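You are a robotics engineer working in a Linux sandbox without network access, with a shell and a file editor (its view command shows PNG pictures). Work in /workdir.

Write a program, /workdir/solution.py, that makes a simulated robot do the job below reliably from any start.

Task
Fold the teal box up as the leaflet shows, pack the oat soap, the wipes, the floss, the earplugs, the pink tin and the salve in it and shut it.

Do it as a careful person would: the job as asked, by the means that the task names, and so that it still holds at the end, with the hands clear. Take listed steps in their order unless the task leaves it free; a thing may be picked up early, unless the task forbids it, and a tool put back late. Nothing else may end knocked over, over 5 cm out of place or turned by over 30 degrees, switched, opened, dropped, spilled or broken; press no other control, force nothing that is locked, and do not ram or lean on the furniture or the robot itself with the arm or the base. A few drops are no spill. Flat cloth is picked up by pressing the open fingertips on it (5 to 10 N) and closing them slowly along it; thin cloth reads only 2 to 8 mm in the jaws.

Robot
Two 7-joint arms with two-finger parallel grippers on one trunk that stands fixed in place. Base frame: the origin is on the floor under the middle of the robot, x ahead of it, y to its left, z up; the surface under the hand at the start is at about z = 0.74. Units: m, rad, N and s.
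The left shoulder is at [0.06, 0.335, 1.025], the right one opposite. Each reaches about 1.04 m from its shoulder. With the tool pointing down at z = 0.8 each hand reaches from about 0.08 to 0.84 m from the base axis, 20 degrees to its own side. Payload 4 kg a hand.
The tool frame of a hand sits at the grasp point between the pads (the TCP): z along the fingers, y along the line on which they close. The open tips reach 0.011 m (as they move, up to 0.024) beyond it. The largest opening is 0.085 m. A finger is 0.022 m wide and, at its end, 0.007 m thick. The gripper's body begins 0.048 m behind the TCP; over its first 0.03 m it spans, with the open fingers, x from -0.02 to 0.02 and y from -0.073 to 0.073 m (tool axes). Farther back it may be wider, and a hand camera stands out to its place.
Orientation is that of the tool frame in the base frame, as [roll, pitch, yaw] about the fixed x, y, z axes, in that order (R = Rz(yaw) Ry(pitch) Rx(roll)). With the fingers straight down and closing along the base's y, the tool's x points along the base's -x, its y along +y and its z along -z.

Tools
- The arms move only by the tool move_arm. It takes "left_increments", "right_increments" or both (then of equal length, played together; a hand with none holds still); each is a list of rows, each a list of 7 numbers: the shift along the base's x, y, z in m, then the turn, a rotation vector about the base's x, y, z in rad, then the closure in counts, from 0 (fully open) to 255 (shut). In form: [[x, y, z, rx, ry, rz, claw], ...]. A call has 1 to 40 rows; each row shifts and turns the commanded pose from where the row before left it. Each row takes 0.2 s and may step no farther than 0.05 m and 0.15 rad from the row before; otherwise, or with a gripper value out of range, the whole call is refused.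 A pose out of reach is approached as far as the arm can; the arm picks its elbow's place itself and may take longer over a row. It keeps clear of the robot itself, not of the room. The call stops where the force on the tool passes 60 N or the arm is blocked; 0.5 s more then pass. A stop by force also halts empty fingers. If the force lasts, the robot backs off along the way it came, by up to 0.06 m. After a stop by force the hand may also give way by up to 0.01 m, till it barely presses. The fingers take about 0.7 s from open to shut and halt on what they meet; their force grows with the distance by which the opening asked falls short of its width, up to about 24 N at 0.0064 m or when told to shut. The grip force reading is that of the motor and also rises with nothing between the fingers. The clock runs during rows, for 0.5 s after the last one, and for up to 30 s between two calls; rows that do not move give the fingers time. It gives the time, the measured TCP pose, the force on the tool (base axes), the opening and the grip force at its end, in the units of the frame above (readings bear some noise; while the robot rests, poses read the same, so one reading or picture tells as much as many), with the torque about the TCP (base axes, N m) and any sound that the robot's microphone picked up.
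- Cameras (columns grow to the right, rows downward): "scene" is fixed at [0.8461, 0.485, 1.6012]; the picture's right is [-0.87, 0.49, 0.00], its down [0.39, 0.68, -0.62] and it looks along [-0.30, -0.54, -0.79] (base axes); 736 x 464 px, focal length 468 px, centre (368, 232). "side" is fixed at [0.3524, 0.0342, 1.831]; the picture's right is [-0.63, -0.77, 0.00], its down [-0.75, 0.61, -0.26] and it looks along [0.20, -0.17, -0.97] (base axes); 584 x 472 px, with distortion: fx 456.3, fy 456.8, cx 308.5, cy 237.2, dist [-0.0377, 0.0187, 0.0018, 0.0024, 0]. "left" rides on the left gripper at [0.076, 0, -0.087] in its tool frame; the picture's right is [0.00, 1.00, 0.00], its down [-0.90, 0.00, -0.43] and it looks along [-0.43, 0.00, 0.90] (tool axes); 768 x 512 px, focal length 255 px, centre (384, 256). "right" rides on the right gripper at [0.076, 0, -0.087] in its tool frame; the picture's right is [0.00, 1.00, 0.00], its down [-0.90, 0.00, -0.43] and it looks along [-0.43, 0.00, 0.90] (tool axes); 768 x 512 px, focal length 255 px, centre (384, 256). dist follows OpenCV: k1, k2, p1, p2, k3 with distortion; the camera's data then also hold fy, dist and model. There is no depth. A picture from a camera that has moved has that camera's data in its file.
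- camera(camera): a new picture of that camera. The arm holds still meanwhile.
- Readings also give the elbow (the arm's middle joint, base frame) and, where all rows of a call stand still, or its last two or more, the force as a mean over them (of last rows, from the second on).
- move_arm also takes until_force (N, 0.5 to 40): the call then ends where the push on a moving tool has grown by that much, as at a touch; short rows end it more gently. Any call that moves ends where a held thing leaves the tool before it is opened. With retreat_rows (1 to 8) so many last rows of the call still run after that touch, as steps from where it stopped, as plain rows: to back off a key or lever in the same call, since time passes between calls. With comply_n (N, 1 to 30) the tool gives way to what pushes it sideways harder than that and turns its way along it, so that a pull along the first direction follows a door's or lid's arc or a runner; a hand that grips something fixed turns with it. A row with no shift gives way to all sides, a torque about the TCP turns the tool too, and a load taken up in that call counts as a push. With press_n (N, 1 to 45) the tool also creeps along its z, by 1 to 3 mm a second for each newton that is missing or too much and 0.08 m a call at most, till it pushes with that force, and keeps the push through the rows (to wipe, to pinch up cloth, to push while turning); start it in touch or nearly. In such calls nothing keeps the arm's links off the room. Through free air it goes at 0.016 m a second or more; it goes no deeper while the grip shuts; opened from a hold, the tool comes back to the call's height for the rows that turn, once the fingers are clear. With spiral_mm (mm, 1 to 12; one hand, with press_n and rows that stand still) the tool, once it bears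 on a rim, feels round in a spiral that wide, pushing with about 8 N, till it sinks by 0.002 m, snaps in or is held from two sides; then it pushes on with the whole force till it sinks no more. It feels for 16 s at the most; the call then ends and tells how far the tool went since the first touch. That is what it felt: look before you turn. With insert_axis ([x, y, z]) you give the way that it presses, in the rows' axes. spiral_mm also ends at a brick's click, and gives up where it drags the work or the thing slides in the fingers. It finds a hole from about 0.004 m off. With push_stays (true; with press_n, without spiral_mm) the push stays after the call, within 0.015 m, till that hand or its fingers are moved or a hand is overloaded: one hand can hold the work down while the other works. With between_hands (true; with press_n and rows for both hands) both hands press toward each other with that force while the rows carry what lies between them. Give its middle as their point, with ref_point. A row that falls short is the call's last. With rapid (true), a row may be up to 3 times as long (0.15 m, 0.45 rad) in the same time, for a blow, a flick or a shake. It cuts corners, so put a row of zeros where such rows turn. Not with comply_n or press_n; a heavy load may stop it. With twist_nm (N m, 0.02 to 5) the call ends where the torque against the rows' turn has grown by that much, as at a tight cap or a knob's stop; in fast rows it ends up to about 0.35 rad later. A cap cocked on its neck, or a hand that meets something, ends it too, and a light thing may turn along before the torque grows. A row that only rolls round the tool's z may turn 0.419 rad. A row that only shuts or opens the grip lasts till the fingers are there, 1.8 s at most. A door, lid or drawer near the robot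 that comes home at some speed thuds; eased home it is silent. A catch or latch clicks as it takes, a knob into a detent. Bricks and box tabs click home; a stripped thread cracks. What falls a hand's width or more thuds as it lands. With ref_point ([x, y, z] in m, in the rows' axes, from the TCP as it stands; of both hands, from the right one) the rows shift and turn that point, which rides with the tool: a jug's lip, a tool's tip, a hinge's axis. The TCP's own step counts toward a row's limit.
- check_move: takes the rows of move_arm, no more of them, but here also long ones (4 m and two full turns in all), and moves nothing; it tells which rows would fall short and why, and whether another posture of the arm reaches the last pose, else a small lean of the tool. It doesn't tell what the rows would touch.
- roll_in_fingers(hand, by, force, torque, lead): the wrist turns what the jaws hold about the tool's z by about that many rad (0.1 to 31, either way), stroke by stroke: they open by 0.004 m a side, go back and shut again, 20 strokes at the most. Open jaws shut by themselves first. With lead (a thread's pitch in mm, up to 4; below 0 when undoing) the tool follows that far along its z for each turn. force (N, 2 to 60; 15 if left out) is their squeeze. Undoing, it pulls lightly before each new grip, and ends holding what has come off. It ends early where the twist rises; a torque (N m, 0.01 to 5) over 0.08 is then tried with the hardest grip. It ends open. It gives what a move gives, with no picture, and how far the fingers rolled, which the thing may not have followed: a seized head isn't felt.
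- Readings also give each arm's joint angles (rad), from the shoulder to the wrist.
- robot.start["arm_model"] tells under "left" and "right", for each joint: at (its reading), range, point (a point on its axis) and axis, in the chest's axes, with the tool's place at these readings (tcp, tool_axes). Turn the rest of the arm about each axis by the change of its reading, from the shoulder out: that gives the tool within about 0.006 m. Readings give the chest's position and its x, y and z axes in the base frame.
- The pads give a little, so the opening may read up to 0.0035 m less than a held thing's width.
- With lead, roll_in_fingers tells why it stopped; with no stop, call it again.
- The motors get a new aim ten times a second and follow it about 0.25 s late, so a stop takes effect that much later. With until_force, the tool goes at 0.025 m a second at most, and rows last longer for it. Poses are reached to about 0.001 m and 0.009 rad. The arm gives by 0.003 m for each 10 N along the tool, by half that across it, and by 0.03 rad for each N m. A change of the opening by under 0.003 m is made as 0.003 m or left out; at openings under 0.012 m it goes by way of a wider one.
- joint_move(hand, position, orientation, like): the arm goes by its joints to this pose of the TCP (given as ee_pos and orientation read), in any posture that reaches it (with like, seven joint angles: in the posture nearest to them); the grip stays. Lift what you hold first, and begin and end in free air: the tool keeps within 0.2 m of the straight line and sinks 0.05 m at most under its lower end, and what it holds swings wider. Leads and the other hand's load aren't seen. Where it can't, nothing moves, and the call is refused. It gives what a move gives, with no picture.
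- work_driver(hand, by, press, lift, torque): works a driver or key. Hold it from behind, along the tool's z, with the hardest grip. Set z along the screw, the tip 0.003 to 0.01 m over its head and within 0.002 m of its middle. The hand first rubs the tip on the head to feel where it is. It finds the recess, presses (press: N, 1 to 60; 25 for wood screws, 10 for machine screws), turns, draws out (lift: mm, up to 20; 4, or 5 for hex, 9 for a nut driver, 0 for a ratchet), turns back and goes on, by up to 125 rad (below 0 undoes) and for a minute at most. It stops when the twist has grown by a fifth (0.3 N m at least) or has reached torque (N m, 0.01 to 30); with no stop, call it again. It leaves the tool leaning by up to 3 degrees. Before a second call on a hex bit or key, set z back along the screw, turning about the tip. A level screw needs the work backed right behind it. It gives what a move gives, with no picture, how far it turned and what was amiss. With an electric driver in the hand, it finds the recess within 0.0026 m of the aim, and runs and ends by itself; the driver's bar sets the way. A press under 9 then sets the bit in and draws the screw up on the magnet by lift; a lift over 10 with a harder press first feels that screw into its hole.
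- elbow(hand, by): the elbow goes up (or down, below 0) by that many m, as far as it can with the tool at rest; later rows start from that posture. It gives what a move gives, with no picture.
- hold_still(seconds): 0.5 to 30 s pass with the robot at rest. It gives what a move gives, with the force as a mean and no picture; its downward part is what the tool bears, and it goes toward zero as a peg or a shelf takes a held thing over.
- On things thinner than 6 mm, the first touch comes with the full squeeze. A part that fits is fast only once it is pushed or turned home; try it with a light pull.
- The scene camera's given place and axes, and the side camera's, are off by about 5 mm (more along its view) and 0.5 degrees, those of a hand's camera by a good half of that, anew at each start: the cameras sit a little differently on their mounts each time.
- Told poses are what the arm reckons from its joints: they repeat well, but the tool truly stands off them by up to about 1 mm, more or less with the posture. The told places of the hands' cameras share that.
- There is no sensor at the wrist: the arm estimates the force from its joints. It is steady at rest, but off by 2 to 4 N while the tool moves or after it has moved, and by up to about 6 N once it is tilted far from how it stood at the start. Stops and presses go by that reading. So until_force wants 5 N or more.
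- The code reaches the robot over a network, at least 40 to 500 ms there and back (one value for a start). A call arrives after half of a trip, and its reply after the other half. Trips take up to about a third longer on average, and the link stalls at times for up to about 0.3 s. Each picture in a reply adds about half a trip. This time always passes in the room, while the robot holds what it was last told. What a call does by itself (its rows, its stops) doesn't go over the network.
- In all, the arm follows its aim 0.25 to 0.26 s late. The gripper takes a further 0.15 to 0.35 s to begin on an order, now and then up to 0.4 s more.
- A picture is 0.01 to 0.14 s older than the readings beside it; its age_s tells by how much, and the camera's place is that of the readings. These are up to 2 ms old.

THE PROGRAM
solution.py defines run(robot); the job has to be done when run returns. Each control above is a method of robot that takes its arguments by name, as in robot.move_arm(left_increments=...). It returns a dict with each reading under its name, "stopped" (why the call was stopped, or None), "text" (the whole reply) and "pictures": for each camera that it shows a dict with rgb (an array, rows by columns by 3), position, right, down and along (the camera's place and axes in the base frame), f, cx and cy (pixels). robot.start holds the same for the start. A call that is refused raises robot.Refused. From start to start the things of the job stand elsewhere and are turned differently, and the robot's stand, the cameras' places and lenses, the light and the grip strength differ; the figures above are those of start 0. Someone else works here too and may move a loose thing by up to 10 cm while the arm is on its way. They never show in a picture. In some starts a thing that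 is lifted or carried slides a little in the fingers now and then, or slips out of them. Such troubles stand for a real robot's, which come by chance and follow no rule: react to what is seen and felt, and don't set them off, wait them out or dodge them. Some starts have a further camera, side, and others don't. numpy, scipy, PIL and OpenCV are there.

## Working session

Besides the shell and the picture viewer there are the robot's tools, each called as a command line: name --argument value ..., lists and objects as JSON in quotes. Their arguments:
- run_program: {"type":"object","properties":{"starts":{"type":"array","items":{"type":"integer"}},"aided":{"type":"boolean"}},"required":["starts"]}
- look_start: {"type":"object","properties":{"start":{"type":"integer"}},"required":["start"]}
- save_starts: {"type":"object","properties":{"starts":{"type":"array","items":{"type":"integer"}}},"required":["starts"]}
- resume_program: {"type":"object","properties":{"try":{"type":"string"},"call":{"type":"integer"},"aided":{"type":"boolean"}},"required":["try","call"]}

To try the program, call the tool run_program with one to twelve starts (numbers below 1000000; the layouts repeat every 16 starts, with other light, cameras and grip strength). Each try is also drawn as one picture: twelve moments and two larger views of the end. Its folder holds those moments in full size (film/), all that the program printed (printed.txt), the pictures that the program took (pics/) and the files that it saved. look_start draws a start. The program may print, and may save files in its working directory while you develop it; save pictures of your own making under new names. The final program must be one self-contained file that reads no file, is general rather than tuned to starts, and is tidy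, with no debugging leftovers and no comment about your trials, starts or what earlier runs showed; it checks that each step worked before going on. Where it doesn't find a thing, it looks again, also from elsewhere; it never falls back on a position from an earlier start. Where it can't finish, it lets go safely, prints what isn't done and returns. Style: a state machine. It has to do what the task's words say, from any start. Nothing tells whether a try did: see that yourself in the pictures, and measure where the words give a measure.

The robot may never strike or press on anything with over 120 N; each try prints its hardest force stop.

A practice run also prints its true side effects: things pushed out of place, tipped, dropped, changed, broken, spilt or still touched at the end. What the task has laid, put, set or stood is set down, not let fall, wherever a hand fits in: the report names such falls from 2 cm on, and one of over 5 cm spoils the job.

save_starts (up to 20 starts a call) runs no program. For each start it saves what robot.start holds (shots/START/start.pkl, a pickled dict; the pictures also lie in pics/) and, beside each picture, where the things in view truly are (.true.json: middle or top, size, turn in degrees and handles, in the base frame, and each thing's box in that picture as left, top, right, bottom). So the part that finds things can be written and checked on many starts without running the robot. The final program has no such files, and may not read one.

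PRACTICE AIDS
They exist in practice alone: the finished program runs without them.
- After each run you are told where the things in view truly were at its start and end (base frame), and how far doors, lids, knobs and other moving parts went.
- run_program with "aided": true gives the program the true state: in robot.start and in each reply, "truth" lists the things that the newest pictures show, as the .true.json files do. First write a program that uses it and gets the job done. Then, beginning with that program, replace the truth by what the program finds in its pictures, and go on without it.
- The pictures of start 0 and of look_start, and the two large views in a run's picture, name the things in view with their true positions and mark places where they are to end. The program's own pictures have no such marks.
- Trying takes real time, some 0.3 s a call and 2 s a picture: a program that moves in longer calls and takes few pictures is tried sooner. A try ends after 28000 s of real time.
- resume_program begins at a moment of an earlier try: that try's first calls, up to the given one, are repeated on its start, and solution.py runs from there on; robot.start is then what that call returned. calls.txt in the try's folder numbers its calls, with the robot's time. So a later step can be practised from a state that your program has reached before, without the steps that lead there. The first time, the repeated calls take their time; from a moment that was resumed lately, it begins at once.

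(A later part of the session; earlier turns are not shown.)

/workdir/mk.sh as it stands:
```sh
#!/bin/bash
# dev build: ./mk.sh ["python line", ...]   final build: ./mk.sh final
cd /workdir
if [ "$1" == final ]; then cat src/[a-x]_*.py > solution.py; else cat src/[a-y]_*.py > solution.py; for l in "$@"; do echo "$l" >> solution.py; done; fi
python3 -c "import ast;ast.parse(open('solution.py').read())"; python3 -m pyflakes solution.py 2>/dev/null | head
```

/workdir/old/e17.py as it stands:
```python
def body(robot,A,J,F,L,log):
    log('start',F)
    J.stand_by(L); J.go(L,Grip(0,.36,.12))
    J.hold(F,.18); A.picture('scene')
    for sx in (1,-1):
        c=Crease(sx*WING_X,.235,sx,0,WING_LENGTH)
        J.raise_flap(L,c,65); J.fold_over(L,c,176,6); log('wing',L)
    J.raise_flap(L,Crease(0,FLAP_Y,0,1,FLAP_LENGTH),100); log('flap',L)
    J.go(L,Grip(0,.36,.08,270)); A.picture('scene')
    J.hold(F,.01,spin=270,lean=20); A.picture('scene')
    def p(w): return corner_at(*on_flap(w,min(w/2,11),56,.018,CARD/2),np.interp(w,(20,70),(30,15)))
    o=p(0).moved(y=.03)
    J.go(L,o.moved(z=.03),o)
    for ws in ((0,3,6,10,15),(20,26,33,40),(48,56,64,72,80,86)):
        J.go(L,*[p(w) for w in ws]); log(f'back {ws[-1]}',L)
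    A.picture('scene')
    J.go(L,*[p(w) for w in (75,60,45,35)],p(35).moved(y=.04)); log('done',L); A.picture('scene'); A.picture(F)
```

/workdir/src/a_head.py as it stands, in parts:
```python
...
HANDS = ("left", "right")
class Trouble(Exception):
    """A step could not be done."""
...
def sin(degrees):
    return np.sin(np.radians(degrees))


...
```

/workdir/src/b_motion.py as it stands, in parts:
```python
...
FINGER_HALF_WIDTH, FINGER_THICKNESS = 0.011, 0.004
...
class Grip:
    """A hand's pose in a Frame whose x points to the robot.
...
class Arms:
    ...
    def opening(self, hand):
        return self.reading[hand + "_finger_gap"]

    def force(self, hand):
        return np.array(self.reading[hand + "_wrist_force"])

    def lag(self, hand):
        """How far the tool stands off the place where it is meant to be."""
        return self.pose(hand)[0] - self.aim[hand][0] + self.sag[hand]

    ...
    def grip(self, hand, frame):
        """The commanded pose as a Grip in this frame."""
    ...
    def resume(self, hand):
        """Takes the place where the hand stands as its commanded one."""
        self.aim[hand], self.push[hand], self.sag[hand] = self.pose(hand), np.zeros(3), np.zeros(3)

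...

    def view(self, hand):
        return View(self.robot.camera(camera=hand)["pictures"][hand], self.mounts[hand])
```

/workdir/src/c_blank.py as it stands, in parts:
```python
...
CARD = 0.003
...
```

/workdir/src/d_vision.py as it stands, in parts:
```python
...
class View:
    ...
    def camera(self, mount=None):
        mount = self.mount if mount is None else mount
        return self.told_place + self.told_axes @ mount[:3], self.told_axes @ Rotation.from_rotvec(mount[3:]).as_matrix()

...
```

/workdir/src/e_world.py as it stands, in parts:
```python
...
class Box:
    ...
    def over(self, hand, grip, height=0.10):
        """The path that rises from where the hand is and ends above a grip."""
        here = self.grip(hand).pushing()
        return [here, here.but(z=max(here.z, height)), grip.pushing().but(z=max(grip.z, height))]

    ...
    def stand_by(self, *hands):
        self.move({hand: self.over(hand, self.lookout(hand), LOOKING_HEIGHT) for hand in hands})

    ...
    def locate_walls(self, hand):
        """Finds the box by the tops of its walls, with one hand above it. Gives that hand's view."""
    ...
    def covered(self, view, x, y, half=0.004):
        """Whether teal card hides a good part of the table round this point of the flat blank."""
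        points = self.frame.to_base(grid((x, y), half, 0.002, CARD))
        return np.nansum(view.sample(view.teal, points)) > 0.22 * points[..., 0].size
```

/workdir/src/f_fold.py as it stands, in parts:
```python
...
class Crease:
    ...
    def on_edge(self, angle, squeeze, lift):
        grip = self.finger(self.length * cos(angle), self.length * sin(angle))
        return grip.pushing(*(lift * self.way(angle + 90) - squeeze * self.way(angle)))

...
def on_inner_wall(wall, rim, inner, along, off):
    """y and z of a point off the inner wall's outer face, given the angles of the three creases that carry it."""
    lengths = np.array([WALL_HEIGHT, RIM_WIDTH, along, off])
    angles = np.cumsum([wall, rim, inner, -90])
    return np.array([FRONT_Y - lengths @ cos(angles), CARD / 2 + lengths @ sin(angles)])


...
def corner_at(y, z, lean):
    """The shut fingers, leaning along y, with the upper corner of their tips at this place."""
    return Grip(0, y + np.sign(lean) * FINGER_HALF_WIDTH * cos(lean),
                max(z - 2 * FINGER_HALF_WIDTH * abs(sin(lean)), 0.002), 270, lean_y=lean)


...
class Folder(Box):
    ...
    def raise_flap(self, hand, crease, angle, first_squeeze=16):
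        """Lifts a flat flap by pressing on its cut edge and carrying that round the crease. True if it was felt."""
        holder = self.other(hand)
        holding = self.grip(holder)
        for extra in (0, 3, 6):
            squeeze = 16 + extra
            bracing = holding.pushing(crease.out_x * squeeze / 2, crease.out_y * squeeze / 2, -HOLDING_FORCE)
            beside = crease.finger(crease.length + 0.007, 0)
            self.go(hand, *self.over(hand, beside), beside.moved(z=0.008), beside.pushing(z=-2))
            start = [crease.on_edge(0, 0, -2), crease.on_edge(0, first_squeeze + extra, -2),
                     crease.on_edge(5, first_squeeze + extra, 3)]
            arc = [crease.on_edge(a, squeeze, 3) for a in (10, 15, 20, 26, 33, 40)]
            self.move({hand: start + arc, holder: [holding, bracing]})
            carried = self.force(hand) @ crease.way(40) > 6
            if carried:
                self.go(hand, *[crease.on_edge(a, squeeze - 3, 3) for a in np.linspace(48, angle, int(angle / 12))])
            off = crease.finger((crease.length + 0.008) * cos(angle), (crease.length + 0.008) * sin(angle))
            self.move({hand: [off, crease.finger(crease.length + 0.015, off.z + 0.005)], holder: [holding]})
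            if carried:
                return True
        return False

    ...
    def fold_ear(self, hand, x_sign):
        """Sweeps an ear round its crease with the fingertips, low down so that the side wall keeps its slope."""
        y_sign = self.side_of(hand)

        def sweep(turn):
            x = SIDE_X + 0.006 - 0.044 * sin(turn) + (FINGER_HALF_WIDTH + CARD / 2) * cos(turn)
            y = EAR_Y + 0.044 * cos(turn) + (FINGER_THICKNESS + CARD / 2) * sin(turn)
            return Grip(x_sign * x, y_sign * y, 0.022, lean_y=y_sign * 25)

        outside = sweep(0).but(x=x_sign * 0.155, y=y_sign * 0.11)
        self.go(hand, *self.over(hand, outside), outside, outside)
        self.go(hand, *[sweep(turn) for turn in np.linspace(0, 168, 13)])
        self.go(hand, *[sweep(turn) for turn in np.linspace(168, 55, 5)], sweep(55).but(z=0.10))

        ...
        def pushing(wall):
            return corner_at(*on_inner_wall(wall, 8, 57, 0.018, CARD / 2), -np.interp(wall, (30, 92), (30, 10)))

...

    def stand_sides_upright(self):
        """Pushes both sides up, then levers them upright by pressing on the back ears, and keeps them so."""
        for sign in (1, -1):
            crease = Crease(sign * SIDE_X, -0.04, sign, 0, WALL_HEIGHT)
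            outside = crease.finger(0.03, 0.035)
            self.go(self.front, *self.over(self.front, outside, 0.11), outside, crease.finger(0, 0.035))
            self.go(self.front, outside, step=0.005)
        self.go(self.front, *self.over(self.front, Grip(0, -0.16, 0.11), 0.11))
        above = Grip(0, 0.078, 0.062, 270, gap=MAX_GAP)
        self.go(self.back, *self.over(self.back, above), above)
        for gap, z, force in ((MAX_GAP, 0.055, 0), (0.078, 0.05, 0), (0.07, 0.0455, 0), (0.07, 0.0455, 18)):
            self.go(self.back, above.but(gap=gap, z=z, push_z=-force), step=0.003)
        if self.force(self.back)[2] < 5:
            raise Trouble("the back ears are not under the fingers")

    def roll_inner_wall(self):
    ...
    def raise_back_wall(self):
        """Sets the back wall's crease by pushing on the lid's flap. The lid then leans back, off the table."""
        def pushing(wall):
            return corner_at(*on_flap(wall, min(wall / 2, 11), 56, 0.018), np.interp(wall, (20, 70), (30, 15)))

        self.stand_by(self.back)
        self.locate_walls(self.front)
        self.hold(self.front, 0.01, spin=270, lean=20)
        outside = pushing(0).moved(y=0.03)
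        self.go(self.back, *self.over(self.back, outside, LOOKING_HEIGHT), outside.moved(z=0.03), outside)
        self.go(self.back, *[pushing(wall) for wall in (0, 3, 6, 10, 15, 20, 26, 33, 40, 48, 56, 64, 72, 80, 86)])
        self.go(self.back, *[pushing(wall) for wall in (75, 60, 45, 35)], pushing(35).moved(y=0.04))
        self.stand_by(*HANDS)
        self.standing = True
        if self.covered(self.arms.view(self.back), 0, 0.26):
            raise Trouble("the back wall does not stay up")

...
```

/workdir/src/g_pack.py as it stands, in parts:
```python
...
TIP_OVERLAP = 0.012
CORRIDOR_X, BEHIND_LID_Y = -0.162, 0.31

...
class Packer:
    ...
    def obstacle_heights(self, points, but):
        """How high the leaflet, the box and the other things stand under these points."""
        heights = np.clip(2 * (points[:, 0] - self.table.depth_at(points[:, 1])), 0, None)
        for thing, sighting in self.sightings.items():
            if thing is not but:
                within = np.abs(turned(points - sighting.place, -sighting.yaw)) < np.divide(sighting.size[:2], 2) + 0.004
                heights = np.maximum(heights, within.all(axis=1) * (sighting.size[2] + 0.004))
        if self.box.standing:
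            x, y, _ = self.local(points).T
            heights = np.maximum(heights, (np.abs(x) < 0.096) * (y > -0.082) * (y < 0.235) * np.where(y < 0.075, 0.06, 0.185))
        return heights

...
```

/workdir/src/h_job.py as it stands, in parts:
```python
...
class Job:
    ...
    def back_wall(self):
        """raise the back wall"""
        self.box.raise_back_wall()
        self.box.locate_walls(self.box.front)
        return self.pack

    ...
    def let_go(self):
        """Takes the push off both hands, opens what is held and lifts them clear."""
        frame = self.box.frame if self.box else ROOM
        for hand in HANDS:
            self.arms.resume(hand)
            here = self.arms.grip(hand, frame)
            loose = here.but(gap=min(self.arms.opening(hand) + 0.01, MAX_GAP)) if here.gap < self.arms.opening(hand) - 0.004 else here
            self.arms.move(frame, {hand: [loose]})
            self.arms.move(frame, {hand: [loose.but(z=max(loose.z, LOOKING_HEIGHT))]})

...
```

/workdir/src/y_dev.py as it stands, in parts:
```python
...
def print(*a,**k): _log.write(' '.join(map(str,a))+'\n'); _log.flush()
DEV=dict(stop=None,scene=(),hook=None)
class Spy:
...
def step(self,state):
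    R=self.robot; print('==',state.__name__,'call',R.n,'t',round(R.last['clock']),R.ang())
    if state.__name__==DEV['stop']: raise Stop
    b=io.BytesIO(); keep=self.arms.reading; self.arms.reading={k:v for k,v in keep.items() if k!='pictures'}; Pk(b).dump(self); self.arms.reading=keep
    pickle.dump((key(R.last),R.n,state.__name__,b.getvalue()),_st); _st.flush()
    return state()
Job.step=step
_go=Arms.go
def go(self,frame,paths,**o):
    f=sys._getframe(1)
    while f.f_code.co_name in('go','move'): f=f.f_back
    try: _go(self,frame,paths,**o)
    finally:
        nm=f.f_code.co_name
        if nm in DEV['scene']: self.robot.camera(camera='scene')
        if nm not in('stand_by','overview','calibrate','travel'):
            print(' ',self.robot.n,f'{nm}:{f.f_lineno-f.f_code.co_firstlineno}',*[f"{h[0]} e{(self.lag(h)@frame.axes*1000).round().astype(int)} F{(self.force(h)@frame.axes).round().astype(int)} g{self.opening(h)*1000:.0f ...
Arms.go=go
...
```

```bash
cd /workdir && grep -h "raised\|^ *[0-9]* *ears 0\|(92, 10)\|(75, 15)\|(45, 25)\|(30, 30)\|(60, 20)\|released" runs/0{1,2,3}*/log.txt | sed 's/  */ /g' | cut -c1-200 | tail -40; ./ll | grep -n "^ 1\(19\|2[0-5]\) " | cut -c1-170
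```

```text
(30, 30) 82 151 err [ 1.5 -1.4 -0.8] F [ 3.4 -1.6 -3.3] gap 0.0 [0.58, 0.1, 0.741] -176.0 0 fw=29 iw=53 lbe=73 lfe=74 rbe=76 rs=68 wt=7
(45, 25) 83 152 err [ 1.4 -1.8 -0.9] F [ 1.8 -3.4 -1.2] gap 0.0 [0.58, 0.1, 0.741] -176.0 0 fw=43 iw=55 lbe=73 lfe=74 rbe=76 rfe=73 wt=8
(60, 20) 84 153 err [ 1.4 -1.9 -0.3] F [ 4.3 -2.1 -0.4] gap 0.0 [0.58, 0.1, 0.741] -176.0 0 fw=57 iw=58 lbe=73 lfe=74 rbe=76 rfe=74 wt=8
(75, 15) 85 154 err [ 1.5 -0.9 0.1] F [ 2.8 -3.2 1.5] gap 0.0 [0.58, 0.1, 0.741] -176.0 0 fw=72 iw=59 lbe=73 lfe=81 rbe=76 rfe=81 wt=8
(92, 10) 86 156 err [ 1.1 -1.4 1. ] F [ 1.8 -3.3 3.8] gap 0.0 [0.58, 0.1, 0.741] -176.0 0 fw=89 iw=58 lbe=73 lfe=100 rbe=76 rfe=100 wt=8
released 88 158 err [ 1.4 -0.8 -0.4] F [ 2.8 -0.3 -0.5] gap 0.0 [0.58, 0.1, 0.741] -176.0 0 fw=44 iw=40 lbe=73 ls=66 rbe=76 rs=66 wt=3
raised 45 122 err [ 1.3 -0.1 0.3] F [4.2 0.6 0.3] gap 0.0 [0.58, 0.1, 0.741] -176.0 0 fw=42 iw=40 lbe=75 ls=72 rbe=76 rs=70 wt=4
raised 45 123 err [ 1. -0.1 -0.3] F [1.9 2.7 0.3] gap 0.0 [0.58, 0.1, 0.741] -176.0 0 fw=42 iw=40 lbe=75 ls=68 rbe=76 rs=66 wt=3
raised 8 21 err [-0.9 -0.2 -0.6] F [-0.6 2.7 0.6] gap 0.0 [0.582, 0.05, 0.741] -171.0 0 rs=30
raised 15 40 err [-1.1 0.8 0.8] F [ 0.1 0.3 -1. ] gap 0.0 [0.581, 0.05, 0.741] -170.0 0 ls=29 rbe=-38 rs=84
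raised 8 22 err [ 0.5 0.6 -0.1] F [1.4 0.6 0.8] gap 0.0 [0.581, 0.1, 0.741] -177.0 0 rs=29
raised 15 41 err [ 1.2 -0.2 -0.1] F [ 2.1 1. -0.5] gap 0.0 [0.58, 0.1, 0.741] -176.0 0 ls=31 rbe=-37 rs=84
raised 8 22 err [ 0.3 1.3 -0.6] F [0.9 1.6 0.5] gap 0.0 [0.599, 0.134, 0.741] -172.0 0 rs=28
raised 15 41 err [ 0.8 1.8 -0.7] F [ 3.4 -0.5 -1.1] gap 0.0 [0.598, 0.133, 0.741] -172.0 0 ls=35 rbe=-37 rs=83
raised 45 128 err [ 2.2 -0.4 0.7] F [ 2.9 1.3 -0.4] gap 0.0 [0.579, 0.1, 0.741] -176.0 0 fw=42 iw=40 lbe=92 ls=72 rbe=92 rs=71 wt=4
ears 0.085 0.055 54 152 err [-0.4 -0.2 0.3] F [ 0.2 -0.5 1.1] gap 0.0852 [0.579, 0.099, 0.741] -176.0 0 fw=33 iw=40 lbe=92 ls=79 rbe=92 rs=78 wt=3
ears 0.078 0.05 55 153 err [-0.8 -0.2 2.2] F [ 0.3 -0.6 2.4] gap 0.0748 [0.579, 0.1, 0.741] -176.0 0 fw=32 iw=40 lbe=92 ls=84 rbe=92 rs=83 wt=3
ears 0.07 0.0455 56 155 err [-0.8 0.4 2.4] F [ 0.1 -0.2 3.2] gap 0.0689 [0.579, 0.1, 0.741] -176.0 0 fw=30 iw=40 lbe=92 ls=89 rbe=91 rs=86 wt=3
ears 0.07 0.0455 57 156 err [-0.8 0.1 0.2] F [-0.6 -0.4 9.4] gap 0.0704 [0.579, 0.1, 0.741] -176.0 0 fw=20 iw=40 lbe=92 ls=90 rbe=91 rs=88 wt=3
raised 45 128 err [ 1.9 0.4 -0.1] F [4.1 2.6 0.2] gap 0.0 [0.579, 0.1, 0.741] -176.0 0 fw=43 iw=41 lbe=92 ls=68 rbe=92 rs=68 wt=3
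ears 0.085 0.055 54 152 err [-0.4 0.1 0.1] F [ 0.4 -0. 0.8] gap 0.0852 [0.579, 0.099, 0.741] -176.0 0 fw=42 iw=41 lbe=92 ls=79 rbe=92 rs=78 wt=3
ears 0.078 0.05 55 153 err [-0.7 0.3 2. ] F [ 0.1 -0. 2.7] gap 0.0748 [0.579, 0.099, 0.741] -176.0 0 fw=42 iw=41 lbe=93 ls=85 rbe=92 rs=83 wt=3
ears 0.07 0.0455 56 155 err [-0.7 0.1 1.9] F [ 0.2 -0. 2.3] gap 0.0677 [0.579, 0.099, 0.741] -176.0 0 fw=41 iw=41 lbe=93 ls=89 rbe=92 rs=88 wt=3
ears 0.07 0.0455 57 156 err [-0.8 0. -1.7] F [-0.9 0. 7.6] gap 0.0692 [0.579, 0.099, 0.741] -176.0 0 fw=41 iw=41 lbe=93 ls=92 rbe=92 rs=91 wt=3
104: 119 raise_flap:8 l e[-1 -1 0] F[0 -1 1] g0 (565,085) -179 lbe=88 ls=67 rbe=89 rs=67
105: 120 raise_flap:12 l e[-1 0 0] F[0 -14 4] g0 r e[1 2 -1] F[0 7 32] g0 (565,084) -179 iw=21 lbe=88 ls=67 rbe=89 rs=67 wt=16
106: 121 raise_flap:15 l e[-1 0 1] F[0 -2 10] g0 (565,084) -179 iw=93 lbe=88 lfe=87 rbe=89 rfe=85 wt=8
107: 122 raise_flap:17 l e[-1 -1 1] F[1 0 -1] g0 r e[1 2 -1] F[0 1 32] g0 (565,084) -179 iw=46 lbe=88 ls=67 rbe=89 rfe=85 rs=67 wt=3
108: 123 raise_front_wall:11 l e[-1 0 0] F[4 1 0] g0 (565,084) -179 iw=46 lbe=88 ls=67 rbe=89 rs=67 wt=3
109: 124 raise_front_wall:12 l e[-1 -1 2] F[2 0 0] g0 (565,084) -179 fw=13 iw=47 lbe=88 lfe=87 rbe=89 rfe=84 wt=2
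110: 125 raise_front_wall:13 l e[-1 -1 1] F[3 0 0] g0 (565,084) -179 fw=11 iw=40 lbe=88 ls=67 rbe=89 rs=67 wt=2
```

```bash
cd /workdir && ls runs/028*/ ; grep -n -A16 "def raise_front_wall" runs/028*/*.py old/*.py 2>/dev/null | cut -c1-200 | head -40; grep -h "rfw\|raise_front" runs/027*/calls.txt | head; sed -n 38,48p runs/028*/calls.txt | cut -c1-150; sed -n 118,126p runs/042*/calls.txt
```

```text
calls.txt
film
film.png
log.txt
pics
printed.txt
solution.py
states.pkl
runs/028_start13/solution.py:353:    def raise_front_wall(self):
runs/028_start13/solution.py-354-        """Sets the creases of the inner wall and of the front wall, which then stand half open."""
runs/028_start13/solution.py-355-        hand = self.front
runs/028_start13/solution.py-356-        self.raise_flap(hand, Crease(0, FRONT_Y - WALL_HEIGHT - RIM_WIDTH, 0, -1, INNER_HEIGHT), 100, first_squeeze=9)
runs/028_start13/solution.py-357-
runs/028_start13/solution.py-358-        def pushing(wall):
runs/028_start13/solution.py-359-            y, z = on_inner_wall(wall, 8, 57, 0.018, CARD / 2)
runs/028_start13/solution.py-360-            lean = np.interp(wall, (30, 92), (30, 10))
runs/028_start13/solution.py-361-            return Grip(0, y - FINGER_HALF_WIDTH * cos(lean), max(z - 2 * FINGER_HALF_WIDTH * sin(lean), 0.002), 270,
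runs/028_start13/solution.py-362-                        lean_y=-lean)
runs/028_start13/solution.py-363-
runs/028_start13/solution.py-364-        outside = pushing(0).moved(y=-0.03)
runs/028_start13/solution.py-365-        self.go(hand, outside.moved(y=-0.02, z=0.08), outside.moved(y=-0.02, z=0.03), outside)
runs/028_start13/solution.py-366-        self.go(hand, *[pushing(wall) for wall in np.linspace(0, 90, 13)])
runs/028_start13/solution.py-367-        self.log('wall', hand)
runs/028_start13/solution.py-368-        self.go(hand, pushing(75), pushing(60), pushing(45).moved(y=-0.01), pushing(45).moved(y=-0.03))
runs/028_start13/solution.py-369-
38 104.1 s move_arm
39 107.2 s move_arm
40 112.5 s move_arm
41 115.1 s move_arm
42 117.6 s move_arm
43 119.3 s move_arm
44 121.6 s move_arm
45 125.1 s move_arm
46 127.5 s move_arm
47 132.8 s move_arm
48 134.9 s move_arm
118 253.9 s camera
119 258.6 s move_arm
120 261.3 s move_arm
121 263.8 s move_arm
122 265.5 s move_arm
123 268.1 s move_arm
124 271.6 s move_arm
125 273.4 s move_arm
126 278.7 s move_arm
```

```bash
cd /workdir && cat old/e15.py | cut -c1-200 | head -40; grep -h "ears 0" runs/0{29,30,31,32,33}*/log.txt | sed 's/  */ /g' | cut -c1-200; cat sc.py
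```

```text
def body(robot,A,J,F,L,log):
    log('start',F)
    X=-.025
    J.go(L,J.grip(L).pushing(z=-18),step=.003); log('L more',L)
    def at(th,p1,p2,gap,lean,d=.034):
        p=np.array(on_inner_wall(th,p1,p2,d,.0035))
        m=p-(gap/2+.002)*np.array([cos(lean),sin(lean)])
        return Grip(X,m[0],m[1]-(gap/2+.004)*sin(lean),180,-8,-lean,gap)
    g=at(45,3,42,0,25).moved(y=-.025)
    J.go(F,g,g)
    J.go(F,*[at(*a) for a in [(45,3,42,0,25),(60,6,50,0,15),(75,9,60,0,5),(85,12,68,.02,0),(88,15,80,.04,0)]],step=.01); log('up',F)
    J.go(F,*[at(*a) for a in [(88,20,92,.045,0),(88,30,100,.042,0),(90,30,115,.036,0)]],step=.005); log('over',F)
    g=Grip(X,-.0660,.016,180,-8,gap=.028)
    J.go(F,g,step=.005); log('low',F)
    g=g.but(gap=0,y=-.0715,z=.013)
    J.go(F,g,g,g,step=.005); log('pinch',F)
    g=g.but(y=-.0735,z=.011,push_z=-18)
    J.go(F,g,g,step=.002); log('down',F)
    p=Grip(.06,-.0735,.068,270,15)
    J.go(L,J.grip(L).pushing(),J.grip(L).pushing().but(z=.085),Grip(.06,.0,.085,270,15),p.but(z=.085),p); log('L above',L)
    J.go(L,p.but(z=.058,push_z=-8),step=.003); log('L touch',L)
    g=g.but(gap=.011,push_z=0)
    J.go(F,g,g); log('relax',F); A.picture(F); A.picture('scene')
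    for f in (15,25,35,45,52):
        J.go(L,p.but(z=.0562,push_z=-f),step=.003); log(f'press {f}',L)
    J.go(F,g.but(gap=.03)); log('F open',F)
    J.go(L,p.but(z=.06),p.but(z=.1)); log('L up',L)
    J.go(F,g.but(gap=.03,z=.1)); log('free',F)
    A.picture(F); A.picture('scene')
import cv2,glob,numpy as np,sys
# sc.py RUN n cam x0 x1 y0 y1 ncols : crops of the last n pictures
a=sys.argv; run=sorted(glob.glob(f'runs/{int(a[1]):03d}_*'))[0]; n=int(a[2]); cam=a[3]; x0,x1,y0,y1,nc=map(int,a[4:9])
fs=sorted(glob.glob(f'{run}/pics/*{cam}.png'),key=lambda f:int(f.split('/')[-1].split('_')[0]))[-n:]
k=1500/nc/(x1-x0)
ims=[cv2.resize(cv2.imread(f)[y0:y1,x0:x1],None,fx=k,fy=k,interpolation=cv2.INTER_CUBIC if k>1 else cv2.INTER_AREA) for f in fs]
while len(ims)%nc: ims.append(ims[0]*0)
cv2.imwrite('v/a.png',np.vstack([np.hstack(ims[i:i+nc]) for i in range(0,len(ims),nc)]))
```

```bash
cd /workdir && grep -h "L more" runs/03*/log.txt runs/029*/log.txt | sed 's/  */ /g' | cut -c1-200; python3 - <<'E'
def sub(f,a,b,n=1):
    s=open(f).read(); assert s.count(a)>=1,(f,a); open(f,'w').write(s.replace(a,b) if n==0 else s.replace(a,b,n))
s=open('src/f_fold.py').read()
a=s.index("        def pushing(wall):\n            return corner_at(*on_inner_wall(wall, 8, 57"); b=s.index("    def stand_sides_upright")
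s=s[:a]+'''        def holding(wall, along=0.032, gap=0.0):
            inner = np.interp(wall, (0, 80), (44, 18))
            y, z = on_inner_wall(wall, 3, inner, along, 0)
            lean = wall + 3 + inner - 90
            return Grip(0, y, z - (gap / 2 + FINGER_THICKNESS) * abs(sin(lean)), lean_y=lean, gap=gap)

        outside = holding(0, 0.075, 0.026)
        self.go(hand, *self.over(hand, outside), outside, holding(0, gap=0.026))
        self.go(hand, holding(0))
        if self.arms.opening(hand) < CARD / 3:
            raise Trouble("the inner wall is not in the jaws")
        self.go(hand, *[holding(wall) for wall in (*np.linspace(0, 80, 13), 70, 60, 50, 42)])
        self.go(hand, holding(42, gap=0.03))
        self.go(hand, holding(42, 0.07, 0.03))

'''+s[b:]
open('src/f_fold.py','w').write(s)
E
cat > cv.py <<'E'
import cv2,glob,numpy as np,sys
# cv.py RUN calls(comma) [x0 x1 y0 y1] [ncols] [idx]: montage of dev pictures c<call>.jpg -> v/a.png
a=sys.argv; run=sorted(glob.glob(f'runs/{int(a[1]):03d}_*'))[int(a[8]) if len(a)>8 else 0]
al=sorted(int(f.split('/c')[-1][:-4]) for f in glob.glob(run+'/c*.jpg'))
ns=eval(f'al[{a[2]}]') if ':' in a[2] else [min(al,key=lambda n:abs(n-int(k))) for k in a[2].split(',')]
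x0,x1,y0,y1=map(int,a[3:7]) if len(a)>6 else (0,768,0,512); nc=int(a[7]) if len(a)>7 else min(len(ns),3)
k=min(1400/nc/(x1-x0),3); w,h=int((x1-x0)*k),int((y1-y0)*k); ims=[]
for n in ns:
    im=cv2.resize(cv2.imread(f'{run}/c{n}.jpg')[y0:y1,x0:x1],None,fx=k,fy=k,interpolation=cv2.INTER_CUBIC if k>1 else cv2.INTER_AREA)[:h,:w]
    o=np.zeros((h,w,3),np.uint8); o[:im.shape[0],:im.shape[1]]=im; cv2.putText(o,str(n),(4,16),0,.6,(0,0,255),2); ims.append(o)
while len(ims)%nc: ims.append(ims[0]*0)
cv2.imwrite('v/a.png',np.vstack([np.hstack(ims[i:i+nc]) for i in range(0,len(ims),nc)])); print(ns)
E
python3 - <<'E'
s=open('/workdir/src/y_dev.py').read()
s=s.replace("        if nm in DEV['scene']: self.robot.camera(camera='scene')\n","        if nm in DEV['scene']:\n            for c in DEV['cams']: self.robot.camera(camera=c)\n")
s=s.replace("DEV=dict(stop=None,scene=(),hook=None)","DEV=dict(stop=None,scene=(),hook=None,cams=('scene',),retry=True)")
s=s.replace("    return state()\nJob.step","    try: return state()\n    except Trouble as t:\n        if DEV['retry']: raise\n        print('TROUBLE',t); raise Stop\nJob.step")
open('/workdir/src/y_dev.py','w').write(s)
E
./mk.sh "DEV['scene']=('stand_sides_upright',)" "DEV['cams']=('right',)" "DEV['retry']=False" "DEV['stop']='pack'"
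```

```text
L more 59 158 err [ 1.4 0.1 -4.3] F [-0. -0.3 11.7] gap 0.07 [0.579, 0.099, 0.741] -176.0 0 fw=41 iw=41 lbe=93 ls=92 rbe=92 rs=92 wt=3
```

resume_program --try "042_start13" --call 112 --aided true

```text
start 13: the program ran to its end; ended at 487 s after 110 calls; force stops 0; side effects: none; picture: runs/043_start13/film.png
truly, at the start (base frame, m): teal box middle [0.581, 0.1, 0.741], turned -177.0 degrees; oat soap middle [0.484, 0.487, 0.75], turned 178.0 degrees; teal box inside top [0.581, 0.098, 0.743], turned -177.0 degrees; wipes middle [0.79, 0.367, 0.749], turned -132.0 degrees; floss middle [0.663, 0.41, 0.748], turned 49.0 degrees; earplugs middle [0.589, -0.312, 0.75], turned 154.0 degrees; pink tin middle [0.458, -0.235, 0.749], turned -106.0 degrees; salve middle [0.703, -0.246, 0.749], turned -96.0 degrees; teal box right lid wing middle [0.486, -0.111, 0.741], turned to 0.0 degrees (shut 90.0, open 0.0); teal box lid middle [0.593, -0.101, 0.741], turned to 0.0 degrees (shut 90.0, open 0.0); teal box lid flap middle [0.599, -0.195, 0.741], turned to 0.0 degrees (shut 90.0, open 0.0); teal box right back ear middle [0.469, -0.01, 0.741], turned to 0.0 degrees (shut 90.0, open 0.0); teal box back wall middle [0.587, -0.003, 0.741], turned to -0.0 degrees (shut 90.0, open 0.0); teal box left lid wing middle [0.7, -0.098, 0.741], turned to 0.0 degrees (shut 90.0, open 0.0); teal box inner wall middle [0.571, 0.262, 0.741], turned to -0.0 degrees (shut 90.0, open 0.0); teal box wall top middle [0.573, 0.233, 0.741], turned to -0.0 degrees (shut 90.0, open 0.0)
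truly, at the end (base frame, m): teal box middle [0.561, 0.088, 0.741], turned -179.0 degrees; oat soap middle [0.484, 0.487, 0.75], turned 178.0 degrees; teal box inside top [0.562, 0.086, 0.743], turned -179.0 degrees; wipes middle [0.79, 0.367, 0.749], turned -132.0 degrees; floss middle [0.663, 0.41, 0.748], turned 49.0 degrees; earplugs middle [0.587, -0.371, 0.75], turned 156.0 degrees; pink tin middle [0.493, -0.37, 0.749], turned -106.0 degrees; salve middle [0.703, -0.246, 0.749], turned -96.0 degrees; teal box lid flap middle [0.568, -0.164, 0.859], turned to 49.8 degrees (shut 90.0, open 0.0); teal box right lid wing middle [0.479, -0.093, 0.822], turned to 89.3 degrees (shut 90.0, open 0.0); teal box lid middle [0.566, -0.098, 0.802], turned to -0.0 degrees (shut 90.0, open 0.0); teal box left lid wing middle [0.653, -0.089, 0.822], turned to 89.9 degrees (shut 90.0, open 0.0); teal box wall top middle [0.56, 0.161, 0.794], turned to 91.0 degrees (shut 90.0, open 0.0); teal box right front ear middle [0.497, 0.159, 0.768], turned to 89.6 degrees (shut 90.0, open 0.0); teal box front wall middle [0.56, 0.164, 0.768], turned to 89.5 degrees (shut 90.0, open 0.0); teal box inner wall middle [0.56, 0.157, 0.768], turned to 88.2 degrees (shut 90.0, open 0.0)
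truly, parts that move: teal box right lid wing turns from 90 (shut) to 0 (open) degrees: 0 at the start, 0 to 172 on the way, 89.3 at the end; teal box lid turns from 90 (shut) to 0 (open) degrees: 0 at the start, -0.3 to 0.1 on the way, -0 at the end; teal box lid flap turns from 90 (shut) to 0 (open) degrees: 0 at the start, 0 to 100 on the way, 49.8 at the end; teal box right back ear turns from 90 (shut) to 0 (open) degrees: 0 at the start, -28.9 to 170.1 on the way, 83.9 at the end; teal box back wall turns from 90 (shut) to 0 (open) degrees: -0 at the start, -0.1 to 81.5 on the way, 81.5 at the end; teal box left lid wing turns from 90 (shut) to 0 (open) degrees: 0 at the start, 0 to 172 on the way, 89.9 at the end; teal box inner wall turns from 90 (shut) to 0 (open) degrees: -0 at the start, -0 to 138.3 on the way, 88.2 at the end; teal box wall top turns from 90 (shut) to 0 (open) degrees: -0 at the start, -0 to 92.5 on the way, 91 at the end
```

```bash
cd /workdir; ./ll | cut -c1-150 | grep -v "raise_flap:\(8\|17\)\|hold:3"
```

```text
#### runs/043_start13
resumed /workdir/runs/042_start13/states.pkl 112 front_wall 0.0055000000000000725
== front_wall call 112 t 242 (565,085) -179 lbe=88 lfe=87 ls=67 rbe=89 rfe=85 rs=67
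 # fit 2 [0.5653 0.0836 181.0378] 1.0 err [-0.3 0.4] 0.0
 117 hold:4 r e[1 2 -2] F[-1 1 32] g0 (565,084) -179 lbe=88 lfe=87 ls=67 rbe=89 rfe=85 rs=67
 # fit 1 [0.5649 0.0834 181.1421] 0.41 err [0.1 0.6] 0.1
 # covered 0 -0.183 1.0 
 120 raise_flap:12 l e[-1 -1 -1] F[2 -15 5] g0 r e[1 2 -1] F[-1 8 32] g0 (565,084) -179 iw=19 lbe=88 ls=67 rbe=89 rs=67 wt=18
 121 raise_flap:15 l e[2 -2 -6] F[2 -4 1] g0 (565,084) -179 fw=3 iw=83 lbe=88 lfe=87 rbe=89 rfe=85 wt=15
 123 raise_front_wall:14 l e[-2 -1 1] F[3 0 0] g26 (565,084) -179 iw=41 lbe=88 ls=67 rbe=89 rs=67 wt=4
 124 raise_front_wall:15 l e[-2 -1 1] F[3 0 0] g3 (565,084) -179 iw=41 lbe=88 ls=67 rbe=89 rs=67 wt=5
 125 raise_front_wall:18 l e[-2 0 2] F[2 3 -4] g3 (565,084) -179 fw=42 iw=30 lbe=88 ls=67 rbe=89 rs=67 wt=3
 126 raise_front_wall:19 l e[-2 -1 1] F[2 1 0] g30 (565,084) -179 fw=34 iw=32 lbe=88 ls=67 rbe=89 rs=67 wt=3
 127 raise_front_wall:20 l e[-2 -1 0] F[3 0 0] g30 (565,084) -179 fw=34 iw=32 lbe=88 ls=67 rbe=89 rs=67 wt=3
 129 stand_sides_upright:5 l e[0 -1 1] F[7 -1 2] g0 (565,084) -179 fw=33 lbe=88 lfe=87 ls=67 rbe=89 rfe=88 rs=92
 131 stand_sides_upright:6 l e[-2 0 0] F[0 -1 0] g0 (565,084) -179 fw=33 lbe=88 lfe=87 ls=67 rbe=89 rfe=85 rs=77
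 133 stand_sides_upright:5 l e[-2 0 1] F[0 -1 0] g0 (565,084) -179 fw=33 lbe=88 lfe=87 ls=89 rbe=89 rfe=85 rs=77
 135 stand_sides_upright:6 l e[-2 0 1] F[1 0 0] g0 (565,084) -179 fw=33 lbe=88 lfe=87 ls=78 rbe=89 rfe=85 rs=77
 137 stand_sides_upright:7 l e[-2 0 1] F[0 0 -1] g0 (565,084) -179 iw=32 lbe=88 ls=78 rbe=89 rfe=85 rs=77 wt=3
 139 stand_sides_upright:9 r e[0 1 2] F[1 0 0] g85 (565,084) -179 fw=33 iw=32 lbe=88 ls=78 rbe=89 rs=77 wt=3
 141 stand_sides_upright:11 r e[0 1 2] F[0 0 0] g85 (565,084) -179 fw=33 iw=32 lbe=88 ls=78 rbe=89 rs=77 wt=3
 143 stand_sides_upright:11 r e[0 1 4] F[1 1 3] g78 (565,084) -179 fw=33 iw=32 lbe=88 ls=80 rbe=89 rs=79 wt=3
 145 stand_sides_upright:11 r e[0 1 4] F[0 1 3] g68 (565,084) -179 fw=33 iw=32 lbe=88 ls=86 rbe=89 rs=85 wt=3
 147 stand_sides_upright:11 r e[1 2 -4] F[-1 0 7] g70 (565,084) -179 iw=32 lbe=87 ls=92 rbe=87 rs=92 wt=3
 148 roll_inner_wall:10 l e[-2 -1 1] F[3 0 0] g0 (565,084) -179 fw=26 iw=41 lbe=87 lfe=88 rbe=87 rs=92 wt=4
 149 roll_inner_wall:11 l e[-2 0 1] F[2 0 2] g41 (565,084) -179 fw=81 iw=81 lbe=87 lfe=90 ls=92 rbe=87 wt=14
 150 roll_inner_wall:12 l e[-2 3 6] F[4 4 8] g37 (565,084) -179 fw=81 iw=113 lbe=87 lfe=90 ls=92 rbe=87 wt=14
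 151 roll_inner_wall:13 l e[-1 1 1] F[2 1 2] g28 (564,085) -179 fw=90 iw=138 lbe=86 lfe=90 ls=92 rbe=87 wt=13
 152 lock_inner_wall:7 l e[-1 -2 3] F[3 0 7] g16 (564,087) -179 fw=91 iw=132 lbe=84 lfe=90 ls=92 rbe=84 wt=35
 153 lock_inner_wall:8 l e[-1 -4 4] F[3 -1 24] g9 (564,087) -179 fw=91 iw=124 lbe=84 lfe=90 rbe=84 rfe=90 wt=55
 154 lock_inner_wall:9 r e[0 1 2] F[0 0 1] g0 (564,087) -179 fw=90 iw=121 lbe=84 lfe=90 ls=92 rfe=90 rs=92 wt=58
 155 lock_inner_wall:10 r e[1 2 0] F[1 1 7] g0 (564,087) -179 fw=90 iw=121 lbe=84 lfe=90 ls=92 rfe=90 rs=92 wt=59
 156 lock_inner_wall:12 r e[2 2 1] F[1 3 44] g0 (564,087) -179.0 t1 fw=90 iw=119 lbe=84 lfe=90 ls=92 rfe=90 rs=92 wt=60
 157 lock_inner_wall:13 l e[-1 -4 3] F[1 -1 38] g9 (564,087) -179.0 t1 fw=90 iw=112 lfe=90 ls=92 rbe=84 rfe=90 rs=92 wt=68
 158 lock_inner_wall:14 l e[-1 -4 3] F[5 -2 5] g9 (564,087) -179 fw=90 iw=110 lfe=90 ls=92 rbe=84 rfe=90 rs=92 wt=70
 159 lock_inner_wall:15 l e[-1 -1 1] F[1 0 -1] g30 (564,087) -179.0 t1 fw=90 iw=107 lbe=84 lfe=90 ls=92 rfe=90 rs=92 wt=72
 160 lock_inner_wall:18 r e[1 2 0] F[0 2 28] g0 (564,087) -179 fw=90 iw=107 lbe=84 lfe=90 ls=92 rfe=90 rs=92 wt=72
 161 lock_inner_wall:19 l e[-1 -5 1] F[5 -5 0] g10 (564,087) -179 fw=90 iw=108 lfe=90 ls=91 rbe=84 rfe=90 rs=91 wt=72
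 162 lock_inner_wall:12 r e[2 3 0] F[1 4 42] g0 (564,087) -179 fw=90 iw=108 lfe=90 ls=91 rbe=84 rfe=90 rs=91 wt=72
 >> 163 move_arm heard: click, click
 163 lock_inner_wall:13 l e[-1 -3 1] F[2 -3 33] g10 (564,087) -179.0 t1 fw=90 iw=93 lfe=90 ls=91 rbe=84 rfe=90 rs=91 wt=88
 164 lock_inner_wall:14 l e[-1 -3 1] F[4 -2 -1] g10 (564,087) -179.0 t1 fw=90 iw=91 lfe=90 ls=91 rbe=84 rfe=90 rs=91 wt=90
 165 lock_inner_wall:15 l e[-1 -1 1] F[1 0 -1] g30 (564,087) -179.0 t1 fw=90 iw=88 lbe=84 lfe=90 ls=91 rfe=90 rs=91 wt=92
 166 lock_inner_wall:20 l e[-1 -1 1] F[1 0 -1] g30 (564,087) -179.0 t1 fw=90 iw=88 lbe=84 lfe=90 ls=91 rfe=90 rs=91 wt=92
 167 lock_inner_wall:21 r e[1 2 2] F[0 0 0] g0 (563,087) -179 fw=90 iw=88 lbe=84 lfe=90 ls=91 rfe=90 rs=91 wt=91
 168 lock_inner_wall:22 l e[-2 -1 1] F[2 1 -2] g30 (563,087) -179 fw=90 iw=88 lfe=90 ls=91 rbe=84 rfe=90 rs=91 wt=91
 # fit 2 [0.5636 0.086 180.9664] 1.0 err [-0.6 1.] -0.0
 # covered 0 -0.09 0.0 
== lid_flaps call 171 t 359 (563,087) -179 fw=90 iw=88 lfe=90 rfe=90 wt=91
 # fit 2 [0.5642 0.0858 180.8837] 1.0 err [-1.2 1.2] -0.1
 176 hold:4 l e[0 -2 -2] F[4 0 33] g0 (563,087) -179 lbe=84 ls=91 rbe=84
 # fit 1 [0.564 0.086 180.9527] 1.0 err [-1. 1.] -0.0
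 # covered 0.124 0.215 1.0 
 # covered -0.124 0.215 1.0 
 179 raise_flap:12 r e[-8 1 1] F[-1 0 -1] g0 l e[0 -2 -2] F[-4 1 32] g0 (563,087) -179 lbe=84 ls=91 rbe=84
 182 raise_flap:12 r e[-10 1 1] F[0 1 0] g0 l e[0 -2 -2] F[-4 -1 33] g0 (563,087) -179 lbe=84 ls=91 rbe=84
 185 raise_flap:12 r e[-11 1 0] F[1 0 -2] g0 l e[-1 -2 -2] F[-7 0 32] g0 (562,087) -178 lbe=84 ls=91 rbe=84 rlw=2
 187 fold_over:6 r e[-2 1 1] F[0 0 0] g0 (562,087) -178 lbe=84 ls=91 rbe=84 rlw=2
 188 fold_over:7 r e[0 1 -1] F[0 0 0] g0 (562,087) -178 lbe=84 ls=91 rbe=84 rlw=2
 189 fold_over:9 r e[0 0 3] F[0 0 0] g0 (562,087) -178 lbe=84 ls=91 rbe=84 rlw=2
 191 raise_flap:12 r e[0 3 1] F[-15 2 6] g0 l e[0 -2 -2] F[10 2 32] g0 (563,087) -179 lbe=84 llw=40 ls=91 rbe=84 rlw=2
 192 raise_flap:15 r e[0 3 2] F[-9 2 9] g0 (563,087) -179 lbe=84 llw=66 ls=91 rbe=84 rlw=2
 194 fold_over:6 r e[0 2 2] F[-2 0 3] g0 (563,087) -179 lbe=84 llw=128 ls=91 rbe=84 rlw=2
 195 fold_over:7 r e[-1 2 2] F[-4 -2 6] g0 (563,087) -179 lbe=84 llw=172 ls=91 rbe=84 rlw=2
 196 fold_over:9 r e[0 1 1] F[1 0 0] g0 (563,087) -179 lbe=84 llw=90 ls=91 rbe=84 rlw=2
 # covered 0.124 0.215 1.0 
 # covered -0.124 0.215 0.0 
 200 raise_flap:12 r e[0 2 0] F[14 1 6] g0 l e[0 -2 -2] F[-4 1 32] g0 (562,087) -179 lbe=84 llw=90 ls=91 rbe=84 rlw=40
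 201 raise_flap:15 r e[-2 2 -2] F[4 0 1] g0 (562,087) -179 lbe=84 llw=90 ls=91 rbe=84 rlw=69
 203 fold_over:6 r e[-1 1 2] F[3 -1 2] g0 (562,087) -179 lbe=84 llw=90 ls=91 rbe=84 rlw=128
 204 fold_over:7 r e[-1 1 2] F[1 0 5] g0 (562,087) -179 lbe=84 llw=90 ls=91 rbe=84 rlw=172
 205 fold_over:9 r e[-1 1 2] F[-1 -1 0] g0 (562,087) -179 lbe=84 llw=90 ls=91 rbe=84 rlw=89
 # covered 0.124 0.215 0.0 
 # covered -0.124 0.215 0.0 
 209 raise_flap:12 r e[0 -1 1] F[0 12 5] g0 l e[-1 -2 -2] F[3 -6 32] g0 (562,087) -179 lbe=84 llw=90 ls=91 lf=39 rbe=84 rlw=89
 210 raise_flap:15 r e[1 0 1] F[3 -1 13] g0 (562,087) -179 lbe=84 llw=90 ls=91 lf=100 rbe=84 rlw=89
== back_wall call 211 t 452 (562,087) -179 lbe=84 llw=90 ls=91 lf=50 rbe=84 rlw=89
 213 locate_walls:4 l e[0 -1 1] F[2 2 0] g85 (562,087) -179 fw=90 iw=88 lfe=90 rbe=84 rfe=90 rlw=89 rs=91 wt=91
 # fit 1 z [0.5627 0.0875 181.6453] 1.0 err [-0.7 -0.4] 0.6
 216 hold:4 l e[-1 -1 -1] F[1 0 33] g0 (562,087) -179 fw=90 iw=88 lbe=84 lfe=90 ls=91 rfe=90 rs=91 wt=91
 217 raise_back_wall:9 r e[-1 1 2] F[1 1 1] g0 (562,087) -179 fw=90 iw=88 lbe=84 lfe=90 ls=91 lf=50 rs=91 wt=91
 218 raise_back_wall:10 r e[-1 1 2] F[1 1 2] g0 (562,087) -179 bw=82 fw=90 iw=88 lbe=89 ls=90 lf=65 rs=90 wt=91
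 219 raise_back_wall:11 r e[-1 1 2] F[1 0 0] g0 (562,087) -179 fw=90 iw=88 lbe=88 lfe=90 ls=90 lf=50 rs=90 wt=91
 # covered 0 0.26 1.0 
TROUBLE the back wall does not stay up
END 222 486 (561,088) -179 fw=90 iw=88 llw=90 lf=50 rfe=90 rlw=89 wt=91
 oat soap [70. -400.] 0.75 0
 wipes [-234. -275.] 0.749 0
 floss [-108. -320.] 0.748 0
 earplugs [-18. 459.] 0.75 0
 pink tin [76. 457.] 0.749 0
 salve [-136. 336.] 0.749 0
```

```bash
cd /workdir && grep -n -i -B1 -A8 "on_flap\|chain\|back wall" old/e17.py | cut -c1-200 | head -50; grep -h "bw=" runs/034*/log.txt | sed 's/  */ /g' | cut -c1-180 | tail -12;  sed 's/  */ /g' runs/038*/log.txt | cut -c1-170 | head -50
```

```text
10-    J.hold(F,.01,spin=270,lean=20); A.picture('scene')
11:    def p(w): return corner_at(*on_flap(w,min(w/2,11),56,.018,CARD/2),np.interp(w,(20,70),(30,15)))
12-    o=p(0).moved(y=.03)
13-    J.go(L,o.moved(z=.03),o)
14-    for ws in ((0,3,6,10,15),(20,26,33,40),(48,56,64,72,80,86)):
15-        J.go(L,*[p(w) for w in ws]); log(f'back {ws[-1]}',L)
16-    A.picture('scene')
17-    J.go(L,*[p(w) for w in (75,60,45,35)],p(35).moved(y=.04)); log('done',L); A.picture('scene'); A.picture(F)
back 86 109 272 err [-0.3 0.8 -0.6] F [2.3 1.5 0.9] gap 0.0 [0.579, 0.1, 0.741] -177.0 0 bw=82 fw=90 iw=87 ls=91 lf=69 rbe=91 rs=91 wt=92
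resumed /workdir/runs/034_start13/states.pkl 111 0.010799999999999954
rim 115 281 err [ 2.9 2.4 -1.5] F [ 3.2 -3.8 19. ] gap 0.0 [0.579, 0.1, 0.741] -177.0 0 fw=90 iw=88 llw=90 ls=91 lf=51 rs=91 wt=92
up 118 288 err [-1.4 3.4 -0.9] F [1.7 1.8 0.1] gap 0.0 [0.579, 0.099, 0.742] -177.0 0 bw=90 fw=90 iw=88 llw=90 l=11 lf=51 rlw=90 wt=92
lid65 120 290 err [-1. 1.4 1.7] F [1.5 1. 4.8] gap 0.0 [0.579, 0.099, 0.741] -177.0 0 bw=90 fw=90 iw=88 llw=90 l=68 lf=51 rlw=90 wt=92
F 120 290 err [ 3. 2.2 -1.9] F [ 3.6 -3.7 17.4] gap 0.0 [0.579, 0.099, 0.741] -177.0 0 bw=90 fw=90 iw=88 llw=90 l=68 lf=51 rlw=90 wt=92
F off 122 293 err [-1.1 2.5 -0.7] F [1.4 0.1 2.6] gap 0.0 [0.579, 0.099, 0.741] -177.0 0 bw=90 fw=90 iw=88 lbe=92 llw=90 l=70 lf=44 wt=92
F touch 124 299 err [2.9 1. 0.1] F [0.9 1.4 0.2] gap 0.0449 [0.579, 0.1, 0.741] -177.0 0 bw=90 fw=90 iw=88 lbe=92 llw=90 l=69 lf=44 wt=92
F takes 126 301 err [3.2 1.3 0.6] F [ 0.9 1.2 -0.8] gap 0.0449 [0.579, 0.1, 0.741] -177.0 0 bw=90 fw=90 iw=88 lbe=92 llw=90 l=69 lf=44 wt=92
stop 128 305 err [-0.9 1.9 -0.2] F [1. 0.3 0.2] gap 0.0 [0.579, 0.099, 0.741] -177.0 0 bw=90 fw=90 iw=88 lbe=92 l=67 lf=49 rbe=91 wt=92
bent 130 308 err [ 2.6 -0.7 1.4] F [ 2.5 -3.4 1.4] gap 0.0296 [0.579, 0.101, 0.741] -177.0 0 bw=86 fw=90 iw=88 lbe=92 l=69 lf=100 rbe=91 wt=91
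L 130 308 err [-0.8 1.8 -0.6] F [0.8 4.4 1. ] gap 0.0 [0.579, 0.101, 0.741] -177.0 0 bw=86 fw=90 iw=88 lbe=92 l=69 lf=100 rbe=91 wt=91
in 132 312 err [ 3.1 -0.1 0.6] F [ 2.8 -3.9 0.8] gap 0.0328 [0.579, 0.102, 0.742] -177.0 0 bw=87 fw=90 iw=88 lbe=91 l=82 lf=96 rbe=91 wt=91
let 135 315 err [3.1 0.7 0.7] F [2.4 0.7 0.9] gap 0.0296 [0.579, 0.104, 0.741] -176.0 0 bw=87 fw=90 iw=88 lbe=90 l=84 lf=92 rbe=90 wt=91
shut 137 318 err [ 3.4 0.2 -2.1] F [1.3 1.9 6.1] gap 0.0296 [0.579, 0.105, 0.741] -176.0 0 bw=88 fw=90 iw=89 lbe=90 l=94 lf=86 rbe=90 wt=90
free 139 321 err [3. 0.1 0.5] F [ 1.7 0. -0.9] gap 0.0296 [0.579, 0.105, 0.741] -176.0 0 bw=88 fw=90 iw=89 lbe=90 l=94 lf=86 rbe=90 wt=90
later 141 321 err [3. 0.1 0.5] F [ 1.7 0. -0.9] gap 0.0296 [0.579, 0.105, 0.741] -176.0 0 bw=88 fw=90 iw=89 lbe=90 l=94 lf=86 rbe=90 wt=90
```

```bash
cd /workdir && cat > ed.py <<'E'
def sub(f,a,b,n=1):
    import glob; f=glob.glob(f'/workdir/src/{f}_*.py')[0]
    s=open(f).read(); assert s.count(a)>=1,(f,a); open(f,'w').write(s.replace(a,b) if n==0 else s.replace(a,b,n))
def between(f,a,b,new):
    import glob; f=glob.glob(f'/workdir/src/{f}_*.py')[0]
    s=open(f).read(); i=s.index(a); j=s.index(b,i) if b else len(s); open(f,'w').write(s[:i]+new+s[j:])
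E
python3 - <<'E'
from ed import *
sub('b','''    def view(self, hand):
''','''    def view(self, hand):
        """A picture from a hand. It rests in free air then, so most of its lag is an error of the aim."""
        self.aim[hand] = (self.aim[hand][0] + 0.6 * self.lag(hand), self.aim[hand][1])
''')
sub('h',"            self.arms.resume(hand)\n            here = self.arms.grip(hand, frame)\n","            here = self.arms.grip(hand, frame).pushing()\n")
sub('f',"np.linspace(0, 168, 13)","np.linspace(0, 176, 14)")
sub('f',"np.linspace(168, 55, 5)","np.linspace(176, 55, 5)")
sub('f',"(0.07, 0.0455, 18)","(0.07, 0.0455, 13)")
sub('f','''        if self.force(self.back)[2] < 5:
            raise Trouble("the back ears are not under the fingers")
''','')
sub('f',"np.interp(wall, (0, 80), (44, 18))","np.interp(wall, (0, 86), (44, 15))")
sub('f',"(*np.linspace(0, 80, 13), 70, 60, 50, 42)","(*np.linspace(0, 86, 13), 75, 64, 53, 42)")
sub('f',"beside.pushing(z=-2))","beside.pushing(z=-5))")
sub('f',"[crease.on_edge(0, 0, -2), crease.on_edge(0, first_squeeze + extra, -2),","[crease.on_edge(0, 0, -4), crease.on_edge(0, first_squeeze + extra, -3),")
sub('f','''        self.stand_by(*HANDS)
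        self.standing = True
        if self.covered(self.arms.view(self.back), 0, 0.26):
''','''        self.stand_by(*HANDS)
        self.standing = True
        if not self.covered(self.locate_walls(self.front), 0, 0.385):
''')
sub('f',"(0, 3, 6, 10, 15, 20, 26, 33, 40, 48, 56, 64, 72, 80, 86)","(0, 3, 6, 10, 15, 20, 26, 33, 40, 48, 56, 64, 72, 80, 86, 92)")
sub('h',"        self.box.locate_walls(self.box.front)\n        return self.pack","        return self.pack")
sub('g',"-0.162, 0.31","-0.162, 0.345")
sub('g',"(y < 0.235)","(y < 0.26)")
E
./mk.sh "DEV['retry']=False"
```

```text
(no output)
```

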